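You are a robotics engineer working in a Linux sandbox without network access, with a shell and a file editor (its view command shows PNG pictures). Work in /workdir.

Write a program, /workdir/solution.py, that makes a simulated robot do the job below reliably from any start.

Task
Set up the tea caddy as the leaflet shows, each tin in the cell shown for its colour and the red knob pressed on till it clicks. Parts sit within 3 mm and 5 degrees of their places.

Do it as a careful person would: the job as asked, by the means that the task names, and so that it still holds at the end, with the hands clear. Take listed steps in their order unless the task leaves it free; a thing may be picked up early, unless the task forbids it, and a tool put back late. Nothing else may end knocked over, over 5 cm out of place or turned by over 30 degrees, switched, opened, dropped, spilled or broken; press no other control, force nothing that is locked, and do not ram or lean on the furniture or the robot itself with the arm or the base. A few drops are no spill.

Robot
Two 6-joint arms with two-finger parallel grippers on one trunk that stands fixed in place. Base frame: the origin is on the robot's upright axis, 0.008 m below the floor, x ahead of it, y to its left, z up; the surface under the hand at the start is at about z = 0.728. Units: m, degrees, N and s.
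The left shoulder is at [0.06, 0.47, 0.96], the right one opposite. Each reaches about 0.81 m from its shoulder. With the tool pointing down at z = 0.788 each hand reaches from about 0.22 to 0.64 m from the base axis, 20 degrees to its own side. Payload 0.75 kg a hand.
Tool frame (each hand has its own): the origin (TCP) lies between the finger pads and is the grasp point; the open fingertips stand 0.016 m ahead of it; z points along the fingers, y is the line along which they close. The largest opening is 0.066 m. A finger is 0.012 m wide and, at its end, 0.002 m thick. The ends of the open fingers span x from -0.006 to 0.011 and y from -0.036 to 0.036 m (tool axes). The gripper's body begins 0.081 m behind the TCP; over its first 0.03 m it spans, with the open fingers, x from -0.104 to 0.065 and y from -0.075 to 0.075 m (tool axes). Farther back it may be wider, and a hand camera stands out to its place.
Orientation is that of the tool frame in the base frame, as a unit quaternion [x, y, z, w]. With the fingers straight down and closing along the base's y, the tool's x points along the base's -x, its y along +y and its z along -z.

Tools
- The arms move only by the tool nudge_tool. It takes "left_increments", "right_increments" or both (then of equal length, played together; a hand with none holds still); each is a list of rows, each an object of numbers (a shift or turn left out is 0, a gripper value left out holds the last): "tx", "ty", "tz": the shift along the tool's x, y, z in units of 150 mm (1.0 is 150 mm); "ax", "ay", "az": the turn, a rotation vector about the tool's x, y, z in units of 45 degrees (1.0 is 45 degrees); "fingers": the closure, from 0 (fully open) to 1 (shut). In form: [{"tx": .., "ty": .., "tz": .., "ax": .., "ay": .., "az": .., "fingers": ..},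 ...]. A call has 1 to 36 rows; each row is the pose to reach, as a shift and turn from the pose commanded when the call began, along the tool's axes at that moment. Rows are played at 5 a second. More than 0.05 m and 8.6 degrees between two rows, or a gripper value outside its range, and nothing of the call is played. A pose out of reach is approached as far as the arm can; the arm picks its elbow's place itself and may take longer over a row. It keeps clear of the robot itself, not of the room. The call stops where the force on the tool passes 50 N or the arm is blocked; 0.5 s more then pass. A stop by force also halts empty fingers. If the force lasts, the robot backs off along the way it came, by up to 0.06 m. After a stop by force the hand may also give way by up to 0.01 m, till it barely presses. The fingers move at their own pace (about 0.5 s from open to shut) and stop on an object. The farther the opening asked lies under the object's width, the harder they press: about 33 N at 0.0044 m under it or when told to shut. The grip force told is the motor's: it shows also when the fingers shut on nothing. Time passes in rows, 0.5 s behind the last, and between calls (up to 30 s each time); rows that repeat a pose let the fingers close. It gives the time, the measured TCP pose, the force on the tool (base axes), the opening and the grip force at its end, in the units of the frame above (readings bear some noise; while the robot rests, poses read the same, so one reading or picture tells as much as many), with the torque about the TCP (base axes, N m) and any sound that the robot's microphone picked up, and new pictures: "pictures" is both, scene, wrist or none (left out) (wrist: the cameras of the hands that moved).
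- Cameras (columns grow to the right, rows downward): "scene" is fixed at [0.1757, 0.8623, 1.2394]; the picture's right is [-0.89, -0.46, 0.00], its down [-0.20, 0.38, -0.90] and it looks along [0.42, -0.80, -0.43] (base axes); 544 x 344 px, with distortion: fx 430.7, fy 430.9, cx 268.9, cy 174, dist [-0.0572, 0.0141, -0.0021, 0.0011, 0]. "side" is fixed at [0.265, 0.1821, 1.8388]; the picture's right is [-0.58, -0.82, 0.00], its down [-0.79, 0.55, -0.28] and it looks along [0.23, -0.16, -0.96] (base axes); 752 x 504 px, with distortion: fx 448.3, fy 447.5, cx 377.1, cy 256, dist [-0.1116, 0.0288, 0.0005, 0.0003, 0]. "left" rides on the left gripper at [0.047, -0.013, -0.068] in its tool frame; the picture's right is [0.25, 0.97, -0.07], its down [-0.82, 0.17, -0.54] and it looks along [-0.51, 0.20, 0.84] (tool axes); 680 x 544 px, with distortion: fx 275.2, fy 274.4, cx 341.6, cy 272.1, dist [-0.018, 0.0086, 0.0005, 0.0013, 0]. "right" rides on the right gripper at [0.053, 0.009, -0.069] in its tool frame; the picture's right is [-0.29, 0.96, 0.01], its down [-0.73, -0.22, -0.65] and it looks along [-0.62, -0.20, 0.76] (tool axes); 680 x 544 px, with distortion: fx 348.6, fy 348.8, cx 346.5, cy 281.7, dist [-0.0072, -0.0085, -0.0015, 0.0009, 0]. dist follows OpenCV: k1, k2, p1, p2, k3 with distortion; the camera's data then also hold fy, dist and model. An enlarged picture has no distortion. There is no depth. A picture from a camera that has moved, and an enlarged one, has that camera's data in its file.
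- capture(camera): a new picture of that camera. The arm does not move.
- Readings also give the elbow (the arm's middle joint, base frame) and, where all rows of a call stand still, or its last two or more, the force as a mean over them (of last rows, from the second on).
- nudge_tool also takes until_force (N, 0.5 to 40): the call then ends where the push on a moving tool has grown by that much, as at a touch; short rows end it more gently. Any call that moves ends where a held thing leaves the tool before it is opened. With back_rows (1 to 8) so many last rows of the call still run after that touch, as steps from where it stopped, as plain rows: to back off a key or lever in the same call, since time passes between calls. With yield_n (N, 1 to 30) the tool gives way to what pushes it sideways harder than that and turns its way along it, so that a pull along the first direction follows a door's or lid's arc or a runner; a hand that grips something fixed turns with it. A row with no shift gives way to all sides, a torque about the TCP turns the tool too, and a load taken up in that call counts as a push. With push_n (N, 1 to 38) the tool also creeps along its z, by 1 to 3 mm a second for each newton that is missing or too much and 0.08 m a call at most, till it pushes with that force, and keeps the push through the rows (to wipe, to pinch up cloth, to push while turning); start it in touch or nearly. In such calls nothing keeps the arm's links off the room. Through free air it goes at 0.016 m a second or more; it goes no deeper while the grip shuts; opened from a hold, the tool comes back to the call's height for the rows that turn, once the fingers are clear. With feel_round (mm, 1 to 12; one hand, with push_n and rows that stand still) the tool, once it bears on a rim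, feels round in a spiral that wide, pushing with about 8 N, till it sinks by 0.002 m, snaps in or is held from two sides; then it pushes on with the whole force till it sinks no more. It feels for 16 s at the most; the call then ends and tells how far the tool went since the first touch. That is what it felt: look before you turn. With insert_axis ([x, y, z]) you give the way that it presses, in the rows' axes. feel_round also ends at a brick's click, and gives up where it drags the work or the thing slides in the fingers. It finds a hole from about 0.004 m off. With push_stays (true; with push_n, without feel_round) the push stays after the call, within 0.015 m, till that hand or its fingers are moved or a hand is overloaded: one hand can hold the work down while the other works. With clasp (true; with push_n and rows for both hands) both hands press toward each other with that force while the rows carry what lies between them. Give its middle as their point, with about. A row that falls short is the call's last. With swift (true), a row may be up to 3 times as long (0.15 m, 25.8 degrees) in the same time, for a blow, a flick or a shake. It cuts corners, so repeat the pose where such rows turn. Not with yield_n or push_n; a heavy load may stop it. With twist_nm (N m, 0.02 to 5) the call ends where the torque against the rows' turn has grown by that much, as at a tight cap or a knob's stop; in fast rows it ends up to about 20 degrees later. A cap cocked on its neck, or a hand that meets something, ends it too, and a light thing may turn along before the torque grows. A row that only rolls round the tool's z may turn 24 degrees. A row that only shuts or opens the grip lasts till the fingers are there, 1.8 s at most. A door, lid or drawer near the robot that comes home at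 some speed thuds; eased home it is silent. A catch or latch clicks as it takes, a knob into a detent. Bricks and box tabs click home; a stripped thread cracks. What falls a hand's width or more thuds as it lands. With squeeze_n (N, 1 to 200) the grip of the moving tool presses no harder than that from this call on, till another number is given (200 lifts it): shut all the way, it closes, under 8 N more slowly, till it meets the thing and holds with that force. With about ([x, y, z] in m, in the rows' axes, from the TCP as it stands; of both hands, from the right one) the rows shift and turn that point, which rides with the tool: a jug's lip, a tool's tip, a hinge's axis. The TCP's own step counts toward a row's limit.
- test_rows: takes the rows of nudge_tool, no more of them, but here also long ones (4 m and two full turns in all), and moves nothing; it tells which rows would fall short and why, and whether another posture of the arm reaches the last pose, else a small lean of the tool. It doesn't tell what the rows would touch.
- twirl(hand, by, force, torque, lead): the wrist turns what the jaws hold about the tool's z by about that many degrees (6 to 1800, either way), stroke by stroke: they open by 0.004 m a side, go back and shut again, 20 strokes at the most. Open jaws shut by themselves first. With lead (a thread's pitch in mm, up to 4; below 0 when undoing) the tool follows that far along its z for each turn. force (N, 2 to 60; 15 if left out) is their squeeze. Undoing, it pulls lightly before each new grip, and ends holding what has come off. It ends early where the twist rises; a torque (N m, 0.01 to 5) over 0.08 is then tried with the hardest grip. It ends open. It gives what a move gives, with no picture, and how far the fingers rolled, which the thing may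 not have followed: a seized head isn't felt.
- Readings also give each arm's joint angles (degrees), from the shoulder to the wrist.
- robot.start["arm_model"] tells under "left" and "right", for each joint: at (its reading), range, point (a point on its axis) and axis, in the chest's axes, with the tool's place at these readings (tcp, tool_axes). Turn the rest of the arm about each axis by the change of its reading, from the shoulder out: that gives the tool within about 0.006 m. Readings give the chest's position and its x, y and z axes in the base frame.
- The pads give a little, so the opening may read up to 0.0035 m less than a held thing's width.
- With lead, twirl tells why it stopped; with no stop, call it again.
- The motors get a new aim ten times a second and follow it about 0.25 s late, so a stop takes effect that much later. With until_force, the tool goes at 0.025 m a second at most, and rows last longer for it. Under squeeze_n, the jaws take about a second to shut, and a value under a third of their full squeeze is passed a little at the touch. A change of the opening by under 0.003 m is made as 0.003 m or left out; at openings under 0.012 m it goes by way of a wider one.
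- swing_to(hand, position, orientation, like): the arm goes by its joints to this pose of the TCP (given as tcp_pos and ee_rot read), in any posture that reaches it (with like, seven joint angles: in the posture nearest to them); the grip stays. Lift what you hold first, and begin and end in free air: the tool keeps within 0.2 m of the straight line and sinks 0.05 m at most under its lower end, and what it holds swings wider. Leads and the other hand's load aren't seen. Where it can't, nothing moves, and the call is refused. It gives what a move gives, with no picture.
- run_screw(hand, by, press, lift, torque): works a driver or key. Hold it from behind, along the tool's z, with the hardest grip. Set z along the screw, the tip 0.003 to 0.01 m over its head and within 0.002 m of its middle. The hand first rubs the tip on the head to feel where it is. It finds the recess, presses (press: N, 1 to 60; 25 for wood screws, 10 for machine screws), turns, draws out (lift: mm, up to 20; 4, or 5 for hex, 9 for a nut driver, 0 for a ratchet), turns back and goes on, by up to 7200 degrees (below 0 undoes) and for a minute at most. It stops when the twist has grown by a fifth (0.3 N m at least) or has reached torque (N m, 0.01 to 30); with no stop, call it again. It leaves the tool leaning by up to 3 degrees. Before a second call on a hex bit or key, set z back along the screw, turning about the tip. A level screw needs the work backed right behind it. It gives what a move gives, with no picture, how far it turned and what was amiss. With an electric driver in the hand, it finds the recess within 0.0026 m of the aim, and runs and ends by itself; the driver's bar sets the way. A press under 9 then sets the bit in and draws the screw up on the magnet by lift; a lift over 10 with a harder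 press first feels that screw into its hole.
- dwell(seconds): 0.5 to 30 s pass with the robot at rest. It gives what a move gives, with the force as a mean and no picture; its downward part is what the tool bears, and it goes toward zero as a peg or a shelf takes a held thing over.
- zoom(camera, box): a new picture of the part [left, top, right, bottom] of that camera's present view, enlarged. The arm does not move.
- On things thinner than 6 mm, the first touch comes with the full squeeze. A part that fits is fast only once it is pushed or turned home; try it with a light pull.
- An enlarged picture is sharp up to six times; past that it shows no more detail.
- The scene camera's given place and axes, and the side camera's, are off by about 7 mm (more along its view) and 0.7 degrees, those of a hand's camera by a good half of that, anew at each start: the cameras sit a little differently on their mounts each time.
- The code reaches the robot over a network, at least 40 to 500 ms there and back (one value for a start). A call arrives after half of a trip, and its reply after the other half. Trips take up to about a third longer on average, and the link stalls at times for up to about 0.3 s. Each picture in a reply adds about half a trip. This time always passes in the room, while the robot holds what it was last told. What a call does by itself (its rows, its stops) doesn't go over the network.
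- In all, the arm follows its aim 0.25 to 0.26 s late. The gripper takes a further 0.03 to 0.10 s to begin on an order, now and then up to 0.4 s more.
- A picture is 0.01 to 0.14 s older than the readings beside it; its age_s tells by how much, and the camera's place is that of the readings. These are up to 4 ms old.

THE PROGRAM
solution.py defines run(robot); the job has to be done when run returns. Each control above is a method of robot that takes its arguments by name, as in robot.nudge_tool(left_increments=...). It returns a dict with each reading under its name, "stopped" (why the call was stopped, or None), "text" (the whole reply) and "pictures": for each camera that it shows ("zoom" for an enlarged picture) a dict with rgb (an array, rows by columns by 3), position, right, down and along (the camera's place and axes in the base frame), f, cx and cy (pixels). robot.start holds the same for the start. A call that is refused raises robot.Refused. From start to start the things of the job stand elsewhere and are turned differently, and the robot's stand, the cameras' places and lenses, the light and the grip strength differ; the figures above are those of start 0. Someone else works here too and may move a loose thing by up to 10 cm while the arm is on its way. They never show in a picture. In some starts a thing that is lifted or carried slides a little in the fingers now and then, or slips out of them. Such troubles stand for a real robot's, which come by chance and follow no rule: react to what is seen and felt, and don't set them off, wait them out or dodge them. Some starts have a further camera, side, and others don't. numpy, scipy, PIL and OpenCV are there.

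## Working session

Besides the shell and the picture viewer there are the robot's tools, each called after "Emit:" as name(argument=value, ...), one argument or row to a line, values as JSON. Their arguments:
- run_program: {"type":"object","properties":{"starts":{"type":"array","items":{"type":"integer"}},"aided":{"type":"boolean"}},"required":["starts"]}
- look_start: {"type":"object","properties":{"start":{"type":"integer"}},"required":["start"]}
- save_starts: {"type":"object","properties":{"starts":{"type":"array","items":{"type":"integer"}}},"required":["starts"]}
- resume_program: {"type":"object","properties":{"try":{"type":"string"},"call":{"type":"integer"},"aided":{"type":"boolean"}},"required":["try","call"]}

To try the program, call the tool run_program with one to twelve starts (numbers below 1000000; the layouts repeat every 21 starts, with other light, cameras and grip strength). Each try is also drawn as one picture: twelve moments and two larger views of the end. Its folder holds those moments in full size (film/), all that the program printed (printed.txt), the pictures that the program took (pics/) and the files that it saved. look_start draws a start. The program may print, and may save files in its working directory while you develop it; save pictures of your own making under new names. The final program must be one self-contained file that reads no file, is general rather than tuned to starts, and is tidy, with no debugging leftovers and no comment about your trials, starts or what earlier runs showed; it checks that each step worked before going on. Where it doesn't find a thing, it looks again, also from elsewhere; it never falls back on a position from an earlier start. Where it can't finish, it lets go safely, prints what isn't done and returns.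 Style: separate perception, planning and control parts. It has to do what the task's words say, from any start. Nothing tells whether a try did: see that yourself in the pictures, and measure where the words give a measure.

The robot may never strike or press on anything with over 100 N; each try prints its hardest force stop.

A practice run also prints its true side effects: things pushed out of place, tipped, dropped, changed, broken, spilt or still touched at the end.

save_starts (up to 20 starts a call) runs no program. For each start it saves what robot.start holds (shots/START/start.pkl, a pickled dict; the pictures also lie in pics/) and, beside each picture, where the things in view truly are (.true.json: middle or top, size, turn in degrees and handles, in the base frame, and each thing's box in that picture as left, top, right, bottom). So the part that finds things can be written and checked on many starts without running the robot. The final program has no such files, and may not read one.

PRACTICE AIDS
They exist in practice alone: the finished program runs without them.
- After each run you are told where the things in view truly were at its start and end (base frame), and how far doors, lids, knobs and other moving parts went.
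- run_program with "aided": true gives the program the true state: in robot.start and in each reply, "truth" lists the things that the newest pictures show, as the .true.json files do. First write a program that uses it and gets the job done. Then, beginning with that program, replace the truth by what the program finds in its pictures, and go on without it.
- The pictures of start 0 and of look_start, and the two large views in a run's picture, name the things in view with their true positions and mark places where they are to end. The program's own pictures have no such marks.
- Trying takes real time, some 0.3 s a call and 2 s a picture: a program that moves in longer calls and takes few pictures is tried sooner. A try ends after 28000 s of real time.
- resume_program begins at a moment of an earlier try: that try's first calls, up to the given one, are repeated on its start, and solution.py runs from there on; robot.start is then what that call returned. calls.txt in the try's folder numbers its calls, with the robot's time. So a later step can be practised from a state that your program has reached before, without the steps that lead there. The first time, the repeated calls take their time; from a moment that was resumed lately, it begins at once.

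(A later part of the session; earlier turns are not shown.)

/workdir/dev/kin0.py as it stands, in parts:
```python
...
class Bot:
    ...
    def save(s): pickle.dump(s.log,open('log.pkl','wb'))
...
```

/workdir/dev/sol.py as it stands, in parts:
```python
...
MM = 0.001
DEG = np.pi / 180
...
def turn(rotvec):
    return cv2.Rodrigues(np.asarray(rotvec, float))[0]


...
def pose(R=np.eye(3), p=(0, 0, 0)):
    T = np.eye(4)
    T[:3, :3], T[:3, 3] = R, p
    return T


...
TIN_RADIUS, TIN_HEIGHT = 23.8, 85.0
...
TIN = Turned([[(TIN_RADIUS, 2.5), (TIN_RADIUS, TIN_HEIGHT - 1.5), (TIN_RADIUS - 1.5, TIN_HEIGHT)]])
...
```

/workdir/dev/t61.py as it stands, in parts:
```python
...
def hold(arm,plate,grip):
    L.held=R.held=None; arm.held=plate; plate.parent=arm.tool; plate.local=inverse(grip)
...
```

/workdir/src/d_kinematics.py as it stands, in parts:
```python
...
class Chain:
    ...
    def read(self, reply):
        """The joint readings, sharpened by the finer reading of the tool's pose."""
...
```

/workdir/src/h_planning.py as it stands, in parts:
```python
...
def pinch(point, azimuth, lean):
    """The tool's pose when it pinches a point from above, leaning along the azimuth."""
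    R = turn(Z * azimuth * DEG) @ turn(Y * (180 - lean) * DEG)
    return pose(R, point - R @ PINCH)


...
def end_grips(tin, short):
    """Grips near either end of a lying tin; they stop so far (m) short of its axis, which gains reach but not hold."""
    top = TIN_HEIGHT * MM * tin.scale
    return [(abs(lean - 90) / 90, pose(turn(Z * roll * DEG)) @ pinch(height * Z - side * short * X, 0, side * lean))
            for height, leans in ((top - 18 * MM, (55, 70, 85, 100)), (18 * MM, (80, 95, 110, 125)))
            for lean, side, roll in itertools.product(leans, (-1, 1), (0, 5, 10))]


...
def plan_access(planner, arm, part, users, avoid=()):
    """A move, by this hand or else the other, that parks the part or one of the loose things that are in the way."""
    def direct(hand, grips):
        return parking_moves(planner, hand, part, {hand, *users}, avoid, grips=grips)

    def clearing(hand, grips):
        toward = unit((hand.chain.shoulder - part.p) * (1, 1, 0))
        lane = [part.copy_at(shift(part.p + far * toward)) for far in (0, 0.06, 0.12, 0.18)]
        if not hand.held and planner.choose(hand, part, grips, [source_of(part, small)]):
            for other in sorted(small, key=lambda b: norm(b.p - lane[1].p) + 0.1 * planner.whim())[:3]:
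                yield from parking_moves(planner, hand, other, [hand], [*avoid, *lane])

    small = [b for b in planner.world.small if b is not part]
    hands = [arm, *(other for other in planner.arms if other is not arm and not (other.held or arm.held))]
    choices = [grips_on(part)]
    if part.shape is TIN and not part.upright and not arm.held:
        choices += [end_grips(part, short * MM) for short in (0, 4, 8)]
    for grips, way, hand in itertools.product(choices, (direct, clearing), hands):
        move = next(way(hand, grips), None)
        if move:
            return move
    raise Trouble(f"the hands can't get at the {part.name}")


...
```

```bash
cd /workdir && sed -n 300,560p src/k_job.py
```

```text
    def lead_through(self, move, face):
        """Lead the rod through the post whose near face lies at this x of the caddy.

        The caddy slides away when the rod catches, so the stretches start short and each is checked by eye.
        """
        arm, rod, caddy, rig = move.arm, move.part, self.world.caddy, self.rig
        seat, tip = inverse(caddy.T) @ move.poses[-1], ROD_LENGTH * MM * rod.scale * Z
        depth, shoulder = face * MM * caddy.scale - apply(seat, tip)[0], (ROD_STUB + 3) * MM * rod.scale
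        focus = caddy.outside(corners((face + 3, -10, HOLE - 10), (face + 40, 10, HOLE + 10)) * MM)

        def to_go():
            return (inverse(caddy.T) @ rod.T - seat)[0, 3]

        def goal(back):
            aside = min(catches // 2, 1.5) * MM * turn(X * 2.4 * catches) @ Z * (back > depth - shoulder - 10 * MM)
            return caddy.T @ shift(back * X + aside) @ seat @ inverse(rod.local)

        self.post_watcher(move, focus)
        self.align(arm, focus)
        for catches in range(8):
            if to_go() > depth - shoulder / 2:
                rig.settle(arm, goal(depth + 7 * MM), 2.5 * MM, apply(rod.local, tip))
                self.align(arm, focus)
            rig.settle(arm, goal(min(to_go() + 5 * MM, depth + 2.5 * MM)), 1.1 * MM, apply(rod.local, tip))
            aimed, stretch = to_go(), 8 * MM
            while to_go() < aimed + 3.5 * MM:
                if to_go() < 3 * MM:
                    return
                if to_go() > depth - shoulder:
                    aimed = depth - shoulder - 5 * MM
                else:
                    aimed, stretch = to_go() - stretch, min(3 * stretch, 60 * MM)
                aimed = aimed if aimed > 6 * MM else -0.5 * MM
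                rig.feed(arm, goal(aimed), -caddy.T[:3, 0], apply(rod.local, tip))
                rig.relax(arm)
                self.align(arm, focus, [rod])
        raise Trouble("the rod doesn't go in")

    def plan_rod(self):
        """The two hands' moves with the rod; a fallen one is first drawn clear, and a badly held one laid down."""
        world, rod = self.world, self.world.rod
        for bound in (3 if rod.middle[2] < world.table + 14 * MM else 20, 20, 20, 20):
            moves = plan_threading(self.planner, world.caddy, rod, bound + self.planner.variety)
            if moves:
                return moves
            drawing = (not self.right.held and world.rod_to_go is None
                       and plan_drawing_clear(self.planner, self.right, rod))
            if drawing:
                self.slide(drawing)
            elif self.right.held:
                self.lay_down(self.right)
        raise Trouble("no grip for the rod")

    def thread_rod(self):
        """The right hand leads the rod through its post; the left takes it over and leads it through the other."""
        world, caddy, rod, left, right = self.world, self.world.caddy, self.world.rod, self.left, self.right
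        if rod.parent is caddy and world.rod_to_go is not None and world.rod_to_go < 5:
            return
        if not left.held:
            first, second = self.plan_rod()
            if first:
                (self.fetch if world.rod_to_go is None else self.pick)(first)
                right.exit = unit(first.target.way_out), (first.poses[-1] @ first.grip)[:3, 3] + first.target.way_out
                self.lead_through(first, LENGTH + POST)
            rod.local = rod.local @ pose(turn(Z * yaw_of(inverse(rod.T) @ second.poses[-1])))
            above = Station([rod.T], -45 * MM * (rod.T @ second.grip)[:3, 2], second.target.width)
            if right.held:
                self.take_over(left, second.grip, above)
            else:
                self.reach_for(left, rod, second.grip, above, LYING_ROUND)
                self.take(left, rod, second.grip)
                left.exit = None
        move = plan_rod_home(self.planner, caddy, rod)
        seat = inverse(caddy.T) @ move.poses[-1]
        self.lead_through(move, -LENGTH)
        self.leave_seated(move, seat, THREADED)

    def touch(self, arm, part, z, facing):
        """Bring the fingertips close to the end face of the rod or the knob."""
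        move, rod = plan_touch(self.planner, arm, part, z, facing), self.world.rod
        grip = inverse(part.T) @ move.poses[0] @ move.grip
        self.hover(arm, part.T @ grip, move.source.way_out, OPENING)
        self.eyes.track(self.eyes.views(arm), {self.world.caddy: PUSHED, rod: THREADED}, [rod])
        self.rig.grip({arm: move.source.width})
        self.rig.settle(arm, shift(0.1 * move.source.way_out) @ part.T @ grip, 1.5 * MM)
        return grip

    def slip_on(self, on_stub):
        """Feel lightly for the stub with the knob's bore; on_stub gives the tool's pose at a distance from home."""
        left, knob, rod, axis = self.left, self.world.knob, self.world.rod, self.world.rod.T[:3, 2]
        for misses in range(7):
            self.check_hold(left)
            self.track_held(left, self.eyes.views(left), {self.world.caddy: PUSHED, rod: THREADED}, [rod, knob], 0.3)
            aside = shift(min(misses // 2, 2) * MM * turn(axis * 2.4 * misses) @ Z)
            self.rig.settle(left, aside @ on_stub(15 * MM), 0.9 * MM, knob.local[:3, 3])
            if self.rig.feed(left, aside @ on_stub(4 * MM), -axis, knob.local[:3, 3],
                             force=2.0, stride=4 * MM) < 3 * MM:
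                return
            self.move_by(left, 14 * MM * axis)
        raise Trouble("the knob doesn't go onto the rod")

    def squeeze_handle(self, goals):
        """Press knob and rod together ever harder, until the knob clicks."""
        rig, axis = self.rig, self.world.rod.T[:3, 2]
        joints = {arm: arm.line(goal)[-1] for arm, goal in goals.items()}
        try:
            for force in (0, 2, *range(4, 29, 3)):
                rig.ease({arm: arm.pressing_aim(-force * arm.chain.side * axis, q=q) for arm, q in joints.items()})
                if rig.clicks or rig.reply["left_force"] @ axis > 33:
                    break
        finally:
            rig.relax(*self.arms)

    def fit_knob(self):
        """The left hand presses the knob on while the right one backs the rod's head."""
        rig, left, right = self.rig, self.left, self.right
        caddy, knob, rod = self.world.caddy, self.world.knob, self.world.rod
        seat = shift((ROD_LENGTH - ROD_STUB) * MM * rod.scale * Z)

        def home():
            """The rod's pose when its head lies against the post."""
            return rod.T @ shift(difference(rod.local, rod_seat(caddy))[2] * Z)

        def on_stub(back):
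            return home() @ shift(back * Z) @ seat @ inverse(knob.local)

        if knob.parent is not rod:
            target = Station(spun(home() @ seat), 50 * MM * rod.T[:3, 2], thickness_of(knob) + 16 * MM,
                             crowd=pressing_room())
            move = self.plan_small(left, knob, target)
            seat = inverse(home()) @ move.poses[-1]
            focus = apply(move.poses[-1], corners((-14, -14, 2), (14, 14, 50)) * MM)
            self.fetch(move)
            self.post_watcher(move, focus)
            self.align(left, focus)
            rig.settle(left, on_stub(32 * MM), 2 * MM, knob.local[:3, 3])
            self.align(left, focus)
            backing = self.touch(right, rod, 0, -1)
            rig.feed(right, home() @ shift(-MM * Z) @ backing, rod.T[:3, 2], force=1.5)
            rig.clicks = 0
            self.slip_on(on_stub)
            self.squeeze_handle({left: on_stub(3 * MM), right: home() @ backing})
            self.let_go(left, target.width, rod)
            knob.local = seat
        elif not rig.clicks:
            backing, pressing = self.touch(right, rod, 0, -1), self.touch(left, knob, KNOB_HEIGHT, 1)
            self.squeeze_handle({left: home() @ knob.local @ pressing, right: home() @ backing})
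        for arm in self.arms:
            self.withdraw(arm)
        if not rig.clicks:
            self.eyes.track(self.eyes.views(left), {caddy: PUSHED, knob: THREADED})
            raise Trouble("the knob hasn't clicked")

    def clear_hands(self):
        for arm in self.arms:
            self.retire(arm)

    # ---- the order of the work, and what to do about trouble ----

    def steps(self):
        """The steps in the leaflet's order: a description, the action and the part that it needs."""
        world = self.world
        shorts = sorted(world.shorts, key=lambda plate: norm(plate.p - self.left.chain.shoulder))
        plates = zip([*shorts, world.long, world.card], [*world.seats(SHORT), *world.seats(LONG), *world.seats(CARD)])
        tins = zip([world.tins[colour] for colour in self.order], world.seats(TIN))
        return [*((f"slot in the {plate.name}", partial(self.slot_in, plate, seat), plate) for plate, seat in plates),
                ("put the rack back", self.return_rack, None),
                *((f"stand the {tin.name} in its cell", partial(self.stand_in, tin, seat), tin) for tin, seat in tins),
                ("centre the tins", partial(self.check_tins, (1.5, 1.8, 2.1)), None),
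                ("thread the rod", self.thread_rod, world.rod), ("press on the knob", self.fit_knob, world.knob),
                ("check the tins", partial(self.check_tins, (2.1, 2.4)), None),
                ("take the hands away", self.clear_hands, None)]

    def prepare(self, part):
        """Before work on a part the caddy is near, and the hands hold nothing else, nor by a grip that failed."""
        for arm in self.arms:
            failing = self.planner.variety and part.shape in (TIN, KNOB)
            if arm.held and (arm.held is not part or failing or (part is self.world.knob and arm is self.right)):
                if arm.held.shape in (TIN, KNOB):
                    self.park(plan_access(self.planner, arm, arm.held, self.users_of(arm.held)))
                else:
                    self.lay_down(arm)
        if part.shape in (SHORT, LONG) and part.parent is None and not plan_lift(self.planner, part):
            self.free_plate(part)
        if self.world.knob.parent is not self.world.rod and (part is self.world.knob or self.world.rod_to_go is None):
            self.bring_caddy()

    def recover(self, trouble, part):
        """Back out of the work and find out how things stand now."""
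        if isinstance(trouble, Stopped):
            self.part_hands()
        for arm in sorted(self.arms, key=lambda arm: bool(arm.held)):
            if arm.held:
                with contextlib.suppress(Unseen):
                    self.check_hold(arm)
            self.withdraw(arm)
        if not self.surveyed:
            return
        if self.world.missing and self.planner.variety and not any(arm.held for arm in self.arms):
            return self.survey()
        for arm in self.arms if self.planner.variety else ():
            self.stand_back(arm)
        body = next(iter(self.world.missing), trouble.body if isinstance(trouble, Unseen) else part)
        if body and not self.holder_of(body):
            self.review(body, isinstance(trouble, Unseen))

    def attempt(self, action, part=None):
        troubles = []
        while len(troubles) < ATTEMPTS:
            repeats = sum(str(trouble) == str(troubles[-1]) for trouble in troubles[:-1])
            self.planner.variety = min(repeats, 3)
            try:
                if troubles:
                    self.recover(troubles[-1], part)
                if part:
                    self.prepare(part)
                return action()
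            except FAULTS as trouble:
                troubles.append(trouble)
                print(f"Trouble: {trouble}.")
        raise troubles[-1]

    def lay_down(self, arm, avoid=()):
        """Lower what the hand holds onto a free part of the table, and let go; a rod in a post is left there."""
        width = min(arm.width + 20 * MM, OPENING)
        self.withdraw(arm)
        goal = None if self.threading(arm) else plan_laying(self.planner, arm, avoid)
        if goal is not None:
            self.hover(arm, goal, 45 * MM * Z)
            self.rig.feed(arm, goal, -Z, force=2.0)
        self.let_go(arm, width)

    def give_up(self):
        for arm in self.arms:
            with contextlib.suppress(*FAULTS):
                if arm.held:
                    self.lay_down(arm)
                self.retire(arm)

    def work(self):
        steps = [("find the parts and set up the caddy", self.survey, None)]
        try:
            self.attempt(self.survey)
            steps = self.steps()
            while steps:
                self.attempt(*steps[0][1:])
                steps.pop(0)
            print("The caddy is set up, and the knob has clicked.")
        except FAULTS as trouble:
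            self.give_up()
            print(f"Stopped because {trouble}. Not done: {', '.join(name for name, _, _ in steps)}.")


def run(robot):
    Job(robot).work()
```

```bash
cd /workdir && python3 - <<'E'
from PIL import Image, ImageDraw
import glob
fs=sorted(glob.glob('runs/074_start*/film.png'))
W=Image.new('RGB',(4*480,3*300))
for i,f in enumerate(fs):
    im=Image.open(f).convert('RGB').crop((960,400,1280,600)).resize((480,300),Image.LANCZOS)
    ImageDraw.Draw(im).text((5,285),f.split('/')[1],fill=(255,255,0))
    W.paste(im,((i%4)*480,(i//4)*300))
W.save('v/e074.png')
E
```

```text
(no output)
```

View /workdir/v/e074.png

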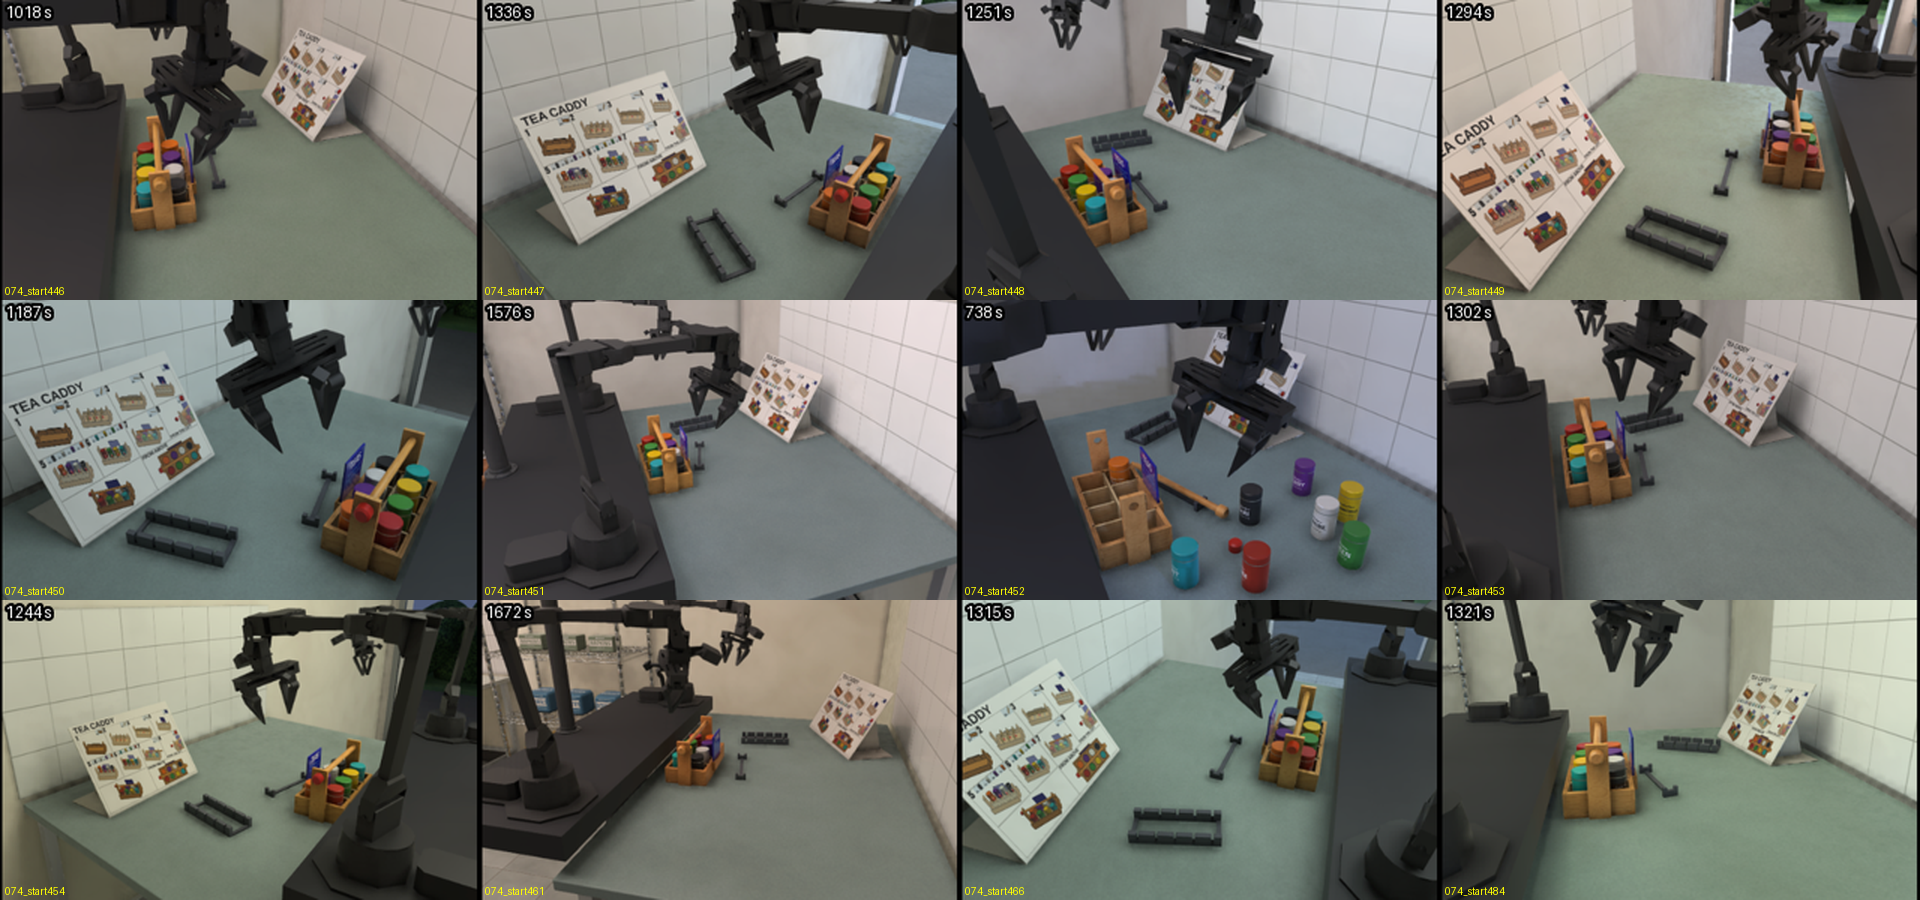

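```bash
cd /workdir && python3 - <<'E'
p='src/h_planning.py'; s=open(p).read()
a='''    """Grips near either end of a lying tin; they stop so far (m) short of its axis, which gains reach but not hold."""
    top = TIN_HEIGHT * MM * tin.scale
    return [(abs(lean - 90) / 90, pose(turn(Z * roll * DEG)) @ pinch(height * Z - side * short * X, 0, side * lean))
            for height, leans in ((top - 18 * MM, (55, 70, 85, 100)), (18 * MM, (80, 95, 110, 125)))
            for lean, side, roll in itertools.product(leans, (-1, 1), (0, 5, 10))]
'''
b='''    """Grips near a tin's free ends; they stop so far (m) short of its axis, which gains reach but not hold."""
    top = TIN_HEIGHT * MM * tin.scale
    ends = ([(top - 12 * MM, (56, 60))] if tin.upright
            else [(top - 18 * MM, (55, 70, 85, 100)), (18 * MM, (80, 95, 110, 125))])
    return [(abs(lean - 90) / 90, pose(turn(Z * roll * DEG)) @ pinch(height * Z - side * short * X, 0, side * lean))
            for height, leans in ends for lean, side, roll in itertools.product(leans, (-1, 1), (0, 5, 10))]
'''
assert a in s; s=s.replace(a,b)
a='    if part.shape is TIN and not part.upright and not arm.held:\n'
b='    if part.shape is TIN and part.parent is None and not arm.held:\n'
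print(s.count(a))
open(p,'w').write(s)
E
grep -n "parent" src/d_world.py src/j_skills.py src/f_finding.py src/g_tracking.py src/b_shapes.py | head -60; cat src/d_kinematics.py
```

```text
1
src/d_world.py:18:            plate.parent = self.rack
src/d_world.py:45:        return [body for body in self.known if body.shape in (TIN, KNOB) and body.parent is None]
src/j_skills.py:25:        return FLAT if abs(part.T[2, 1]) > 0.998 and part.parent is None else TUMBLED
src/j_skills.py:26:    return STANDING if part.parent is None else SLOTTED
src/j_skills.py:123:                    if b.parent is None and b is not world.rest and b.distance(spot[None])[0] < reach]
src/j_skills.py:126:            if (suspect.parent or unseen and (suspect in world.small or self.planner.variety)) and not world.missing:
src/j_skills.py:189:        for body in self.eyes.gone(views[:1], near + [rack] * (part.parent is rack and not self.planner.variety)):
src/j_skills.py:237:            part.put(move.poses[0], part.parent)
src/f_finding.py:379:            elif body.parent is None and body is not world.rest:
src/g_tracking.py:43:                  *(b for b in self.world.known if b.shape in (SHORT, LONG) and b.parent in loose and b not in loose)]
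src/g_tracking.py:70:            if body.parent and np.abs(apply(local, vertices) - apply(body.local, vertices)).max() > 2 * MM:
src/b_shapes.py:138:    def __init__(self, name, shape, colour, local, scale=1.0, parent=None):
src/b_shapes.py:139:        super().__init__(local, parent)
src/b_shapes.py:160:    def copy_at(self, local, parent=None):
src/b_shapes.py:161:        return Body(self.name, self.shape, self.colour, local, self.scale, parent)


# =============================================================================
# The arms as the program knows them
# =============================================================================

UPPER_ARM, FOREARM, HAND, CRANK = 0.30585, 0.3, 0.1997, 0.196
REACH = 0.596
MOVING_JOINTS = [0, 1, 3, 4, 5, 6]


class Chain:
    """One arm's kinematics, with the errors of its readings and the mount of its camera."""

    def __init__(self, name, start):
        model = start["arm_model"][name]
        self.name, self.side = name, 1 if name == "left" else -1
        self.shoulder = np.add(start["chest position"], model["point"][1])
        self.signs = np.where([1, 0, 0, 1, 0, 1], np.sign(model["axis"][0][2]), 1)
        self.limits = np.array(model["range"])[MOVING_JOINTS] * DEG
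        self.limits[4, 0] = 12 * DEG   # a straight wrist would make the forearm spin
        self.offsets, self.sag = np.zeros(6), np.zeros(6)
        self.mount = inverse(self.forward(self.read(start))) @ camera_pose(start["pictures"][name])
        self.palm = palm_shape(self.mount[:3, 3])

    def frames(self, q):
        """The poses of upper arm, forearm and tool."""
        waist = turn(Z * q[0])
        upper = pose(waist @ turn(Y * (q[1] + CRANK)), self.shoulder)
        fore = pose(waist @ turn(Y * (q[1] + q[2])), apply(upper, Z * UPPER_ARM))
        R = fore[:3, :3] @ turn(Z * q[3]) @ turn(Y * q[4]) @ turn(Z * q[5])
        return upper, fore, pose(R, apply(fore, Z * FOREARM) + HAND * R[:, 2])

    def forward(self, q):
        return self.frames(q)[2]

    def jacobian(self, q, point=(0, 0, 0)):
        """Shift of a point of the tool, and the tool's turn, per turn of each joint."""
        upper, fore, tool = self.frames(q)
        axes = np.array([Z, upper[:3, 1], fore[:3, 1], fore[:3, 2], fore[:3, :3] @ turn(Z * q[3]) @ Y, tool[:3, 2]])
        pivots = np.array([self.shoulder] * 2 + [fore[:3, 3]] * 2 + [apply(fore, Z * FOREARM)] * 2)
        return np.vstack([np.cross(axes, apply(tool, point) - pivots).T, axes.T])

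    def wrist(self, T):
        return T[:3, 3] - HAND * T[:3, 2] - self.shoulder

    def solve(self, T):
        w = self.wrist(T)
        bend = np.arccos(np.clip((w @ w - UPPER_ARM ** 2 - FOREARM ** 2) / (2 * UPPER_ARM * FOREARM), -1, 1))
        lean = np.arctan2(norm(w[:2]), w[2]) - np.arctan2(FOREARM * np.sin(bend), UPPER_ARM + FOREARM * np.cos(bend))
        waist = np.arctan2(w[1], w[0])
        M = (turn(Z * waist) @ turn(Y * (lean + bend))).T @ T[:3, :3]
        return np.array([waist, lean - CRANK, bend + CRANK, np.arctan2(M[1, 2], M[0, 2]),
                         np.arccos(np.clip(M[2, 2], -1, 1)), np.arctan2(M[2, 1], -M[2, 0])])

    def read(self, reply):
        """The joint readings, sharpened by the finer reading of the tool's pose."""
        q = np.array(reply[self.name + "_joint angles"])[MOVING_JOINTS] * self.signs * DEG
        T = self.forward(q)
        gap = np.r_[reply[self.name + "_tcp_pos"] - T[:3, 3],
                    rotvec(Rotation.from_quat(reply[self.name + "_ee_rot"]).as_matrix() @ T[:3, :3].T)]
        J, weights = self.jacobian(q), np.repeat([200.0, 1.0], 3)
        return q + np.linalg.solve(J.T * weights @ J + np.eye(6), J.T @ (weights * gap))

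    def levers(self, q):
        """The lever of the hand's weight about each joint."""
        return -self.jacobian(q, (-0.01, 0, -0.1))[2]

    def error(self, q):
        return self.offsets + self.sag * self.levers(q)

    def readings_for(self, T):
        """The joint readings at which the tool truly stands at T."""
        q = self.solve(T)
        return q - self.error(q - self.offsets)

    def strain(self, T):
        """0 for an easy posture, 1 where the arm's range ends."""
        reach = norm(self.wrist(T))
        if reach > UPPER_ARM + FOREARM:
            return 1 + (reach - REACH) / 0.03
        q = self.solve(T) - self.offsets
        room = np.minimum(q - self.limits[:, 0], self.limits[:, 1] - q).min()
        return max(0, 1 + (reach - REACH) / 0.03, 1 - (room - 3 * DEG) / (12 * DEG), 1 + (0.2 - reach) / 0.04)


class Limb:
    """The bodies of an arm at one moment. trim is what a picture has added to the tool's pose."""

    def __init__(self, chain, q, width):
        self.chain, self.q, self.width, self.trim = chain, q, width, pose()
        self.tool = Body("hand", chain.palm, "grey", pose())
        self.camera = Frame(chain.mount, self.tool)
        self.fingers = [Body("finger", shape, "grey", pose(), parent=self.tool) for shape in FINGERS]
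        self.links = [Body("arm", shape, "grey", pose()) for shape in LINKS]
        self.bodies = [self.tool, *self.fingers, *self.links]
        self.outer = [self.tool, *self.fingers, self.links[1]]
        self.place()

    def place(self):
        self.links[0].local, self.links[1].local, tool = self.chain.frames(self.q + self.chain.error(self.q))
        self.tool.local, self.camera.local = tool @ self.trim, self.chain.mount
        for finger, side in zip(self.fingers, (-1, 1)):
            finger.local = shift(side * self.width / 2 * Y)
```

```bash
cd /workdir && cat src/j_skills.py; cat runs/074_start452/printed.txt
```

```text
# =============================================================================
# Skills: looking, taking and leaving, each checked as it goes
# =============================================================================

# How far things may be off from where they are thought to be.
STANDING = spreads((3, 3, 1), (0.3, 0.3, 1))
STANDING_ROUND = spreads((3, 3, 1), (0.3, 0.3, 0))
LYING_ROUND = spreads(3, (1, 1, 0))
FLAT = spreads((3, 0.5, 3), (0.4, 1.5, 0.3))
TUMBLED = spreads(2.5, 1.5)
SLOTTED = spreads((2.5, 1.5, 1.5), (1.5, 0.5, 1))
IN_HAND = spreads((2, 0.4, 2), (1.2, 2.5, 1))
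SEATED = spreads((0.8, 0.6, 2.5), (0.5, 1.5, 0.4))
IN_CELL = spreads((2, 2, 0.5), (0.2, 0.2, 0))
THREADED = spreads((0.4, 0.4, 3), (0.08, 0.08, 0))
PUSHED = spreads((2, 2, 0.2), (0.02, 0.02, 0.8))


def resting_spread(part):
    if isinstance(part.shape, Turned):
        return STANDING_ROUND if part.upright else LYING_ROUND
    if abs(part.T[2, 2]) < 0.9:
        return FLAT if abs(part.T[2, 1]) > 0.998 and part.parent is None else TUMBLED
    return STANDING if part.parent is None else SLOTTED


class Skills:
    def __init__(self, robot):
        self.rig, self.world = Rig(robot), World()
        self.left, self.right = self.arms = self.rig.arms
        self.eyes = Eyes(robot, self.world, self.arms)
        self.planner = Planner(self.world, self.arms)

    # ---- moving about ----

    def move_by(self, arm, way):
        self.rig.follow({arm: arm.line(shift(way) @ arm.tool.T, 8 * MM)})

    def withdraw(self, arm):
        """Leave the work by the way that the hand came in."""
        if arm.exit:
            (direction, point), arm.exit = arm.exit, None
            distance = (point - arm.tool.p) @ direction
            while distance > 3 * MM and arm.chain.strain(shift(distance * direction) @ arm.tool.T) > 1.2:
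                distance -= 5 * MM
            if distance > 3 * MM:
                self.move_by(arm, distance * direction)

    def back_off(self, arm, distance):
        arm.exit = -arm.tool.T[:3, 2], apply(arm.tool.T, -distance * Z)
        self.withdraw(arm)

    def part_hands(self):
        """The robot refuses to move arms that are too close to each other, except apart."""
        for arm in (arm for arm in self.arms if not arm.held):
            for way in self.planner.ways_apart(arm)[:3]:
                with contextlib.suppress(Stopped):
                    self.move_by(arm, way)
                    return

    def travel(self, arm, goal, width=None, make_way=True):
        self.withdraw(arm)
        path, other = self.planner.route(arm, goal, width), self.rig.other(arm)
        crowded = self.planner.other_arm(arm).gap(self.planner.ghost(arm, goal, width).outer, 35 * MM) < 30 * MM
        if (path is None or crowded) and make_way and not other.held:
            self.retire(other, make_way=False)
            path = self.planner.route(arm, goal, width)
        if path is None and width and width < arm.width - 3 * MM:
            self.rig.grip({arm: width})
            path = self.planner.route(arm, goal, width)
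        if path is None:
            raise Trouble(f"no free way for the {arm.name} hand")
        arm.trim = pose()
        self.rig.follow({arm: path}, None if width is None else {arm: width})

    def hover(self, arm, T, way_out, width=None):
        """Travel to where the straight way in to the tool pose T begins."""
        self.travel(arm, shift(way_out) @ T, width)
        arm.exit = unit(way_out), T[:3, 3] + way_out

    def look_from(self, arm, eye, target, roll=0, width=OPENING, make_way=True):
        """Aim the camera at a spot on the table; places are those for the left arm, mirrored for the right."""
        mirror = np.array([1, arm.chain.side, 1])
        T = self.planner.gaze(arm.chain, mirror * eye, mirror * (*target, self.world.table), roll * arm.chain.side)
        self.travel(arm, T, width, make_way)

    def retire(self, arm, make_way=True):
        self.look_from(arm, (0.30, 0.36, 1.13), (0.42, 0.25), 0, None, make_way)

    def stand_back(self, arm):
        """Take the hand out of the way if that can be done; one that holds the rod in a post has to stay."""
        if not self.threading(arm):
            with contextlib.suppress(Trouble):
                self.retire(arm)

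    # ---- keeping track of things ----

    def watch(self, arm, points, distance=0.24, elevation=35, crowd=(), ignore=(), along=None, away_from=()):
        """Put the arm's camera where it sees the points, and not near any of the places away_from."""
        poses = (T for T in self.planner.viewpoints(arm, points, distance, elevation, crowd, ignore, along)
                 if all(norm((T @ arm.chain.mount)[:3, 3] - eye) > 0.13 for eye in away_from))
        for T in itertools.islice(poses, 12):
            if self.planner.route(arm, T, OPENING) is not None:
                self.travel(arm, T, OPENING)
                return True
        return False

    def review(self, suspect, unseen):
        """Look at all that is near a thing's last place from several sides, and search for what has gone."""
        world, views = self.world, []
        spot = np.array([*suspect.middle[:2], world.table])
        points = spot + corners((-0.05, -0.05, 0.09), (0.05, 0.05, 0.12))
        free = sorted((arm for arm in self.arms if not arm.held), key=lambda arm: norm(arm.chain.shoulder - spot))
        for reach, least, arm in zip((0.17, 0.3, 0.5), (FAIRLY, FAIRLY, FAINTLY), itertools.cycle(free)):
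            self.stand_back(self.rig.other(arm))
            for _ in range(3):
                if self.watch(arm, points, 0.3, 58, self.rig.other(arm).bodies,
                              away_from=[view.camera.p for view in views]):
                    views.append(self.eyes.shot(arm).view)
            near = [b for b in world.known
                    if b.parent is None and b is not world.rest and b.distance(spot[None])[0] < reach]
            for body in self.eyes.gone(views, near, update=True):
                world.lose(body)
            if (suspect.parent or unseen and (suspect in world.small or self.planner.variety)) and not world.missing:
                world.lose(suspect)
            if views and world.missing:
                find_lost(Search(views, world, spot, (reach, reach)), world, least)
            if views and not world.missing:
                return
        if world.missing:
            raise Unseen(world.missing[0])

    def threading(self, arm):
        return arm.held is self.world.rod and self.world.rod_to_go is not None

    def holder_of(self, part):
        return next((arm for arm in self.arms if part and arm.held is part), None)

    def hand_for(self, part):
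        return self.holder_of(part) or min(self.arms, key=lambda arm: norm(part.middle - arm.chain.shoulder))

    def in_hand(self, arm):
        return spread_about(arm.held, arm.tool.T @ shift(PINCH), IN_HAND)

    def track_held(self, arm, views, others, optional=(), looseness=1.0):
        """Update the held part's pose in the hand, and the poses of the other bodies."""
        def track(optional):
            return self.eyes.track(views, {**others, part: looseness * self.in_hand(arm)}, optional)

        part, before = arm.held, arm.held.local
        try:
            track(set(optional) - {part})
            doubtful = part not in optional and (part.shape is ROD or self.planner.variety)
        except Unseen as trouble:
            if trouble.body is not part:
                raise
            doubtful = True
        if doubtful:
            self.eyes.find_in_hand(arm, views, self.in_hand(arm))
            track(optional)
        swivel = norm(difference(before, part.local)[3:])
        if swivel > 10 * DEG:
            raise Trouble(f"the {part.name} has swivelled in the fingers")
        if part.shape in (TIN, KNOB) and swivel < 4.5 * DEG:   # pictures tell their tilt only roughly
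            top = part.shape.vertices[:, 2].max() * part.scale * Z
            part.local = shift(apply(part.local, top) - apply(before, top)) @ before

    def check_hold(self, arm):
        """The fingers' opening tells whether the part is between them."""
        part = arm.held
        if not arm.grips(thickness_of(part, inverse(part.local))):
            arm.held = None
            self.world.lose(part)
            raise Unseen(part)

    # ---- taking and leaving parts ----

    def size_up(self, arm, part, spread):
        """Look at a part from close by, and at its neighbours; return how far it is from where it was."""
        small, rack, before = self.world.small, self.world.rack, part.middle
        doubtful = part in small and (part.shape is KNOB or not part.upright)
        views = self.eyes.views(arm, part.outside(part.shape.vertices) if doubtful else None)
        if doubtful and self.eyes.lies_otherwise(views, part):
            raise Trouble(f"the {part.name} lies another way round")
        self.eyes.track(views, {part: spread})
        near = [b for b in small if b is not part and norm(b.p - part.p) < 0.2]
        for body in self.eyes.gone(views[:1], near + [rack] * (part.parent is rack and not self.planner.variety)):
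            raise Unseen(body)
        return norm(part.middle - before)

    def reach_for(self, arm, part, grip, station, spread):
        """Bring the open fingers round the part, once it has been seen at rest."""
        def goal(share):
            return shift(share * station.way_out) @ grasp_pose(part, grip)

        self.hover(arm, goal(0), station.way_out, station.width)
        for _ in range(5):
            moved = self.size_up(arm, part, spread)
            self.rig.settle(arm, goal(1), 3 * MM)
            if moved < 6 * MM:
                break
        for share in (35 * MM / norm(station.way_out), 0) if norm(station.way_out) > 60 * MM else (0,):
            self.rig.settle(arm, goal(share), 2 * MM)
            self.eyes.track(self.eyes.views(arm), {part: 0.4 * spread}, least=0.2)
        self.rig.settle(arm, goal(0), 1.2 * MM)

    def take(self, arm, part, grip):
        self.rig.grip({arm: 0})
        if not arm.grips(thickness_of(part, grip)):
            self.let_go(arm, min(arm.width + 8 * MM, OPENING))
            raise Unseen(part)
        off = difference(pose(), inverse(arm.tool.T) @ part.T @ grip) * (1, 0, 1, 0, 1, 0)
        part.put(arm.tool.T @ twist(off) @ inverse(grip), arm.tool)
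        arm.held, arm.taken = part, part.local

    def let_go(self, arm, width, onto=None):
        if arm.held:
            arm.held.put(arm.held.T, onto)
        arm.held = None
        self.rig.grip({arm: width})
        self.rig.reset_aim(arm, arm.aim)

    def take_over(self, taker, grip, station):
        """Take the part out of the other hand, which then backs off."""
        giver = self.rig.other(taker)
        self.reach_for(taker, giver.held, grip, station, self.in_hand(giver))
        self.take(taker, giver.held, grip)
        giver.held = taker.exit = None
        self.let_go(giver, min(giver.width + 20 * MM, OPENING))
        self.back_off(giver, 45 * MM)

    def pick(self, move):
        arm, part = move.arm, move.part
        if arm.held is not part:
            part.put(move.poses[0], part.parent)
            self.reach_for(arm, part, move.grip, move.source, resting_spread(part))
            self.take(arm, part, move.grip)

    def fetch(self, move):
        """Take the part, unless it is in the hand, and hold it where its way in begins."""
        arm = move.arm
        self.pick(move)
        self.withdraw(arm)
        self.check_hold(arm)
        self.hover(arm, move.poses[-1] @ inverse(move.part.local), move.target.way_out)
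        self.check_hold(arm)

    def park(self, move):
        """Put a tin or the knob on a free spot."""
        arm, part = move.arm, move.part
        self.fetch(move)
        self.track_held(arm, self.eyes.views(arm), {}, [part])
        goal = move.poses[-1] @ inverse(part.local)
        self.rig.settle(arm, shift(14 * MM * Z) @ goal, 3 * MM)
        self.rig.feed(arm, shift(-2 * MM * Z) @ goal, -Z, force=2.0)
        self.rig.relax(arm)
        self.let_go(arm, move.target.width)
        part.put(shift((part.p - move.poses[-1][:3, 3]) * (1, 1, 0)) @ move.poses[-1])
        self.withdraw(arm)
        self.eyes.track(self.eyes.views(arm), {part: resting_spread(part)})

    def slide(self, move):
        """Draw the rack, the caddy or the rod over the table."""
        arm, body, goal = move.arm, move.part, move.poses[-1]
        start, middle = body.T, body.middle
        self.pick(move)
        try:
            self.rig.play({arm: arm.aims_for(arm.line(goal @ inverse(body.local), 3 * MM))})
        finally:
            self.rig.relax(arm)
            self.let_go(arm, move.target.width)
            body.put(pose(turn(Z * yaw_of(body.T @ inverse(start))), (*body.middle[:2], middle[2]))
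                     @ shift(-middle) @ start)
        self.withdraw(arm)
        self.eyes.track(self.eyes.views(arm), {body: 2 * resting_spread(body)})

    def carry(self, caddy, way, grips):
        """Both hands take the caddy by its posts."""
        rig, table = self.rig, self.world.table
        for arm, (grip, station, _) in grips.items():
            self.reach_for(arm, caddy, grip, station, STANDING)
        rig.grip({arm: 0 for arm in self.arms})
        holds = {arm: inverse(caddy.T) @ arm.tool.T for arm in self.arms}

        def held():
            return [arm for arm, (_, _, thickness) in grips.items() if arm.grips(thickness)]

        try:
            for leg in (way[:1], way[:1], way[1:6], way[6:]):
                if len(held()) < 2:
                    raise Unseen(caddy)
                poses = [T for A, B in zip([caddy.T, *leg], leg) for T in steps_between(A, B, 14 * MM)]
                rig.follow({arm: [arm.chain.readings_for(T @ hold @ inverse(arm.trim)) for T in poses]
                            for arm, hold in holds.items()})
                caddy.put(leg[-1])
        finally:
            with contextlib.suppress(Trouble):
                rig.set_down({arm: table + holds[arm][2, 3] for arm in held()})
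            spot = np.mean([(arm.tool.T @ inverse(hold))[:2, 3] for arm, hold in holds.items()], axis=0)
            caddy.put(pose(turn(Z * yaw_of(caddy.T)), (*spot, table)))
            for arm, (_, station, _) in grips.items():
                arm.forget_leads()
                rig.relax(arm)
                self.let_go(arm, station.width)
            for arm in self.arms:
                self.back_off(arm, 55 * MM)
        self.eyes.track(self.eyes.views(self.left) + self.eyes.views(self.right), {caddy: STANDING})
Trouble: the purple tin isn't where it was expected.
Trouble: the hands can't get at the purple tin.
Trouble: the hands can't get at the purple tin.
Trouble: the hands can't get at the purple tin.
Trouble: the hands can't get at the purple tin.
Trouble: the hands can't get at the purple tin.
Trouble: the hands can't get at the purple tin.
Trouble: the hands can't get at the purple tin.
Trouble: the hands can't get at the purple tin.
Trouble: the hands can't get at the purple tin.
Stopped because the hands can't get at the purple tin. Not done: stand the purple tin in its cell, stand the white tin in its cell, stand the black tin in its cell, stand the red tin in its cell, stand the green tin in its cell, stand the yellow tin in its cell, stand the teal tin in its cell, centre the tins, thread the rod, press on the knob, check the tins, take the hands away.
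```

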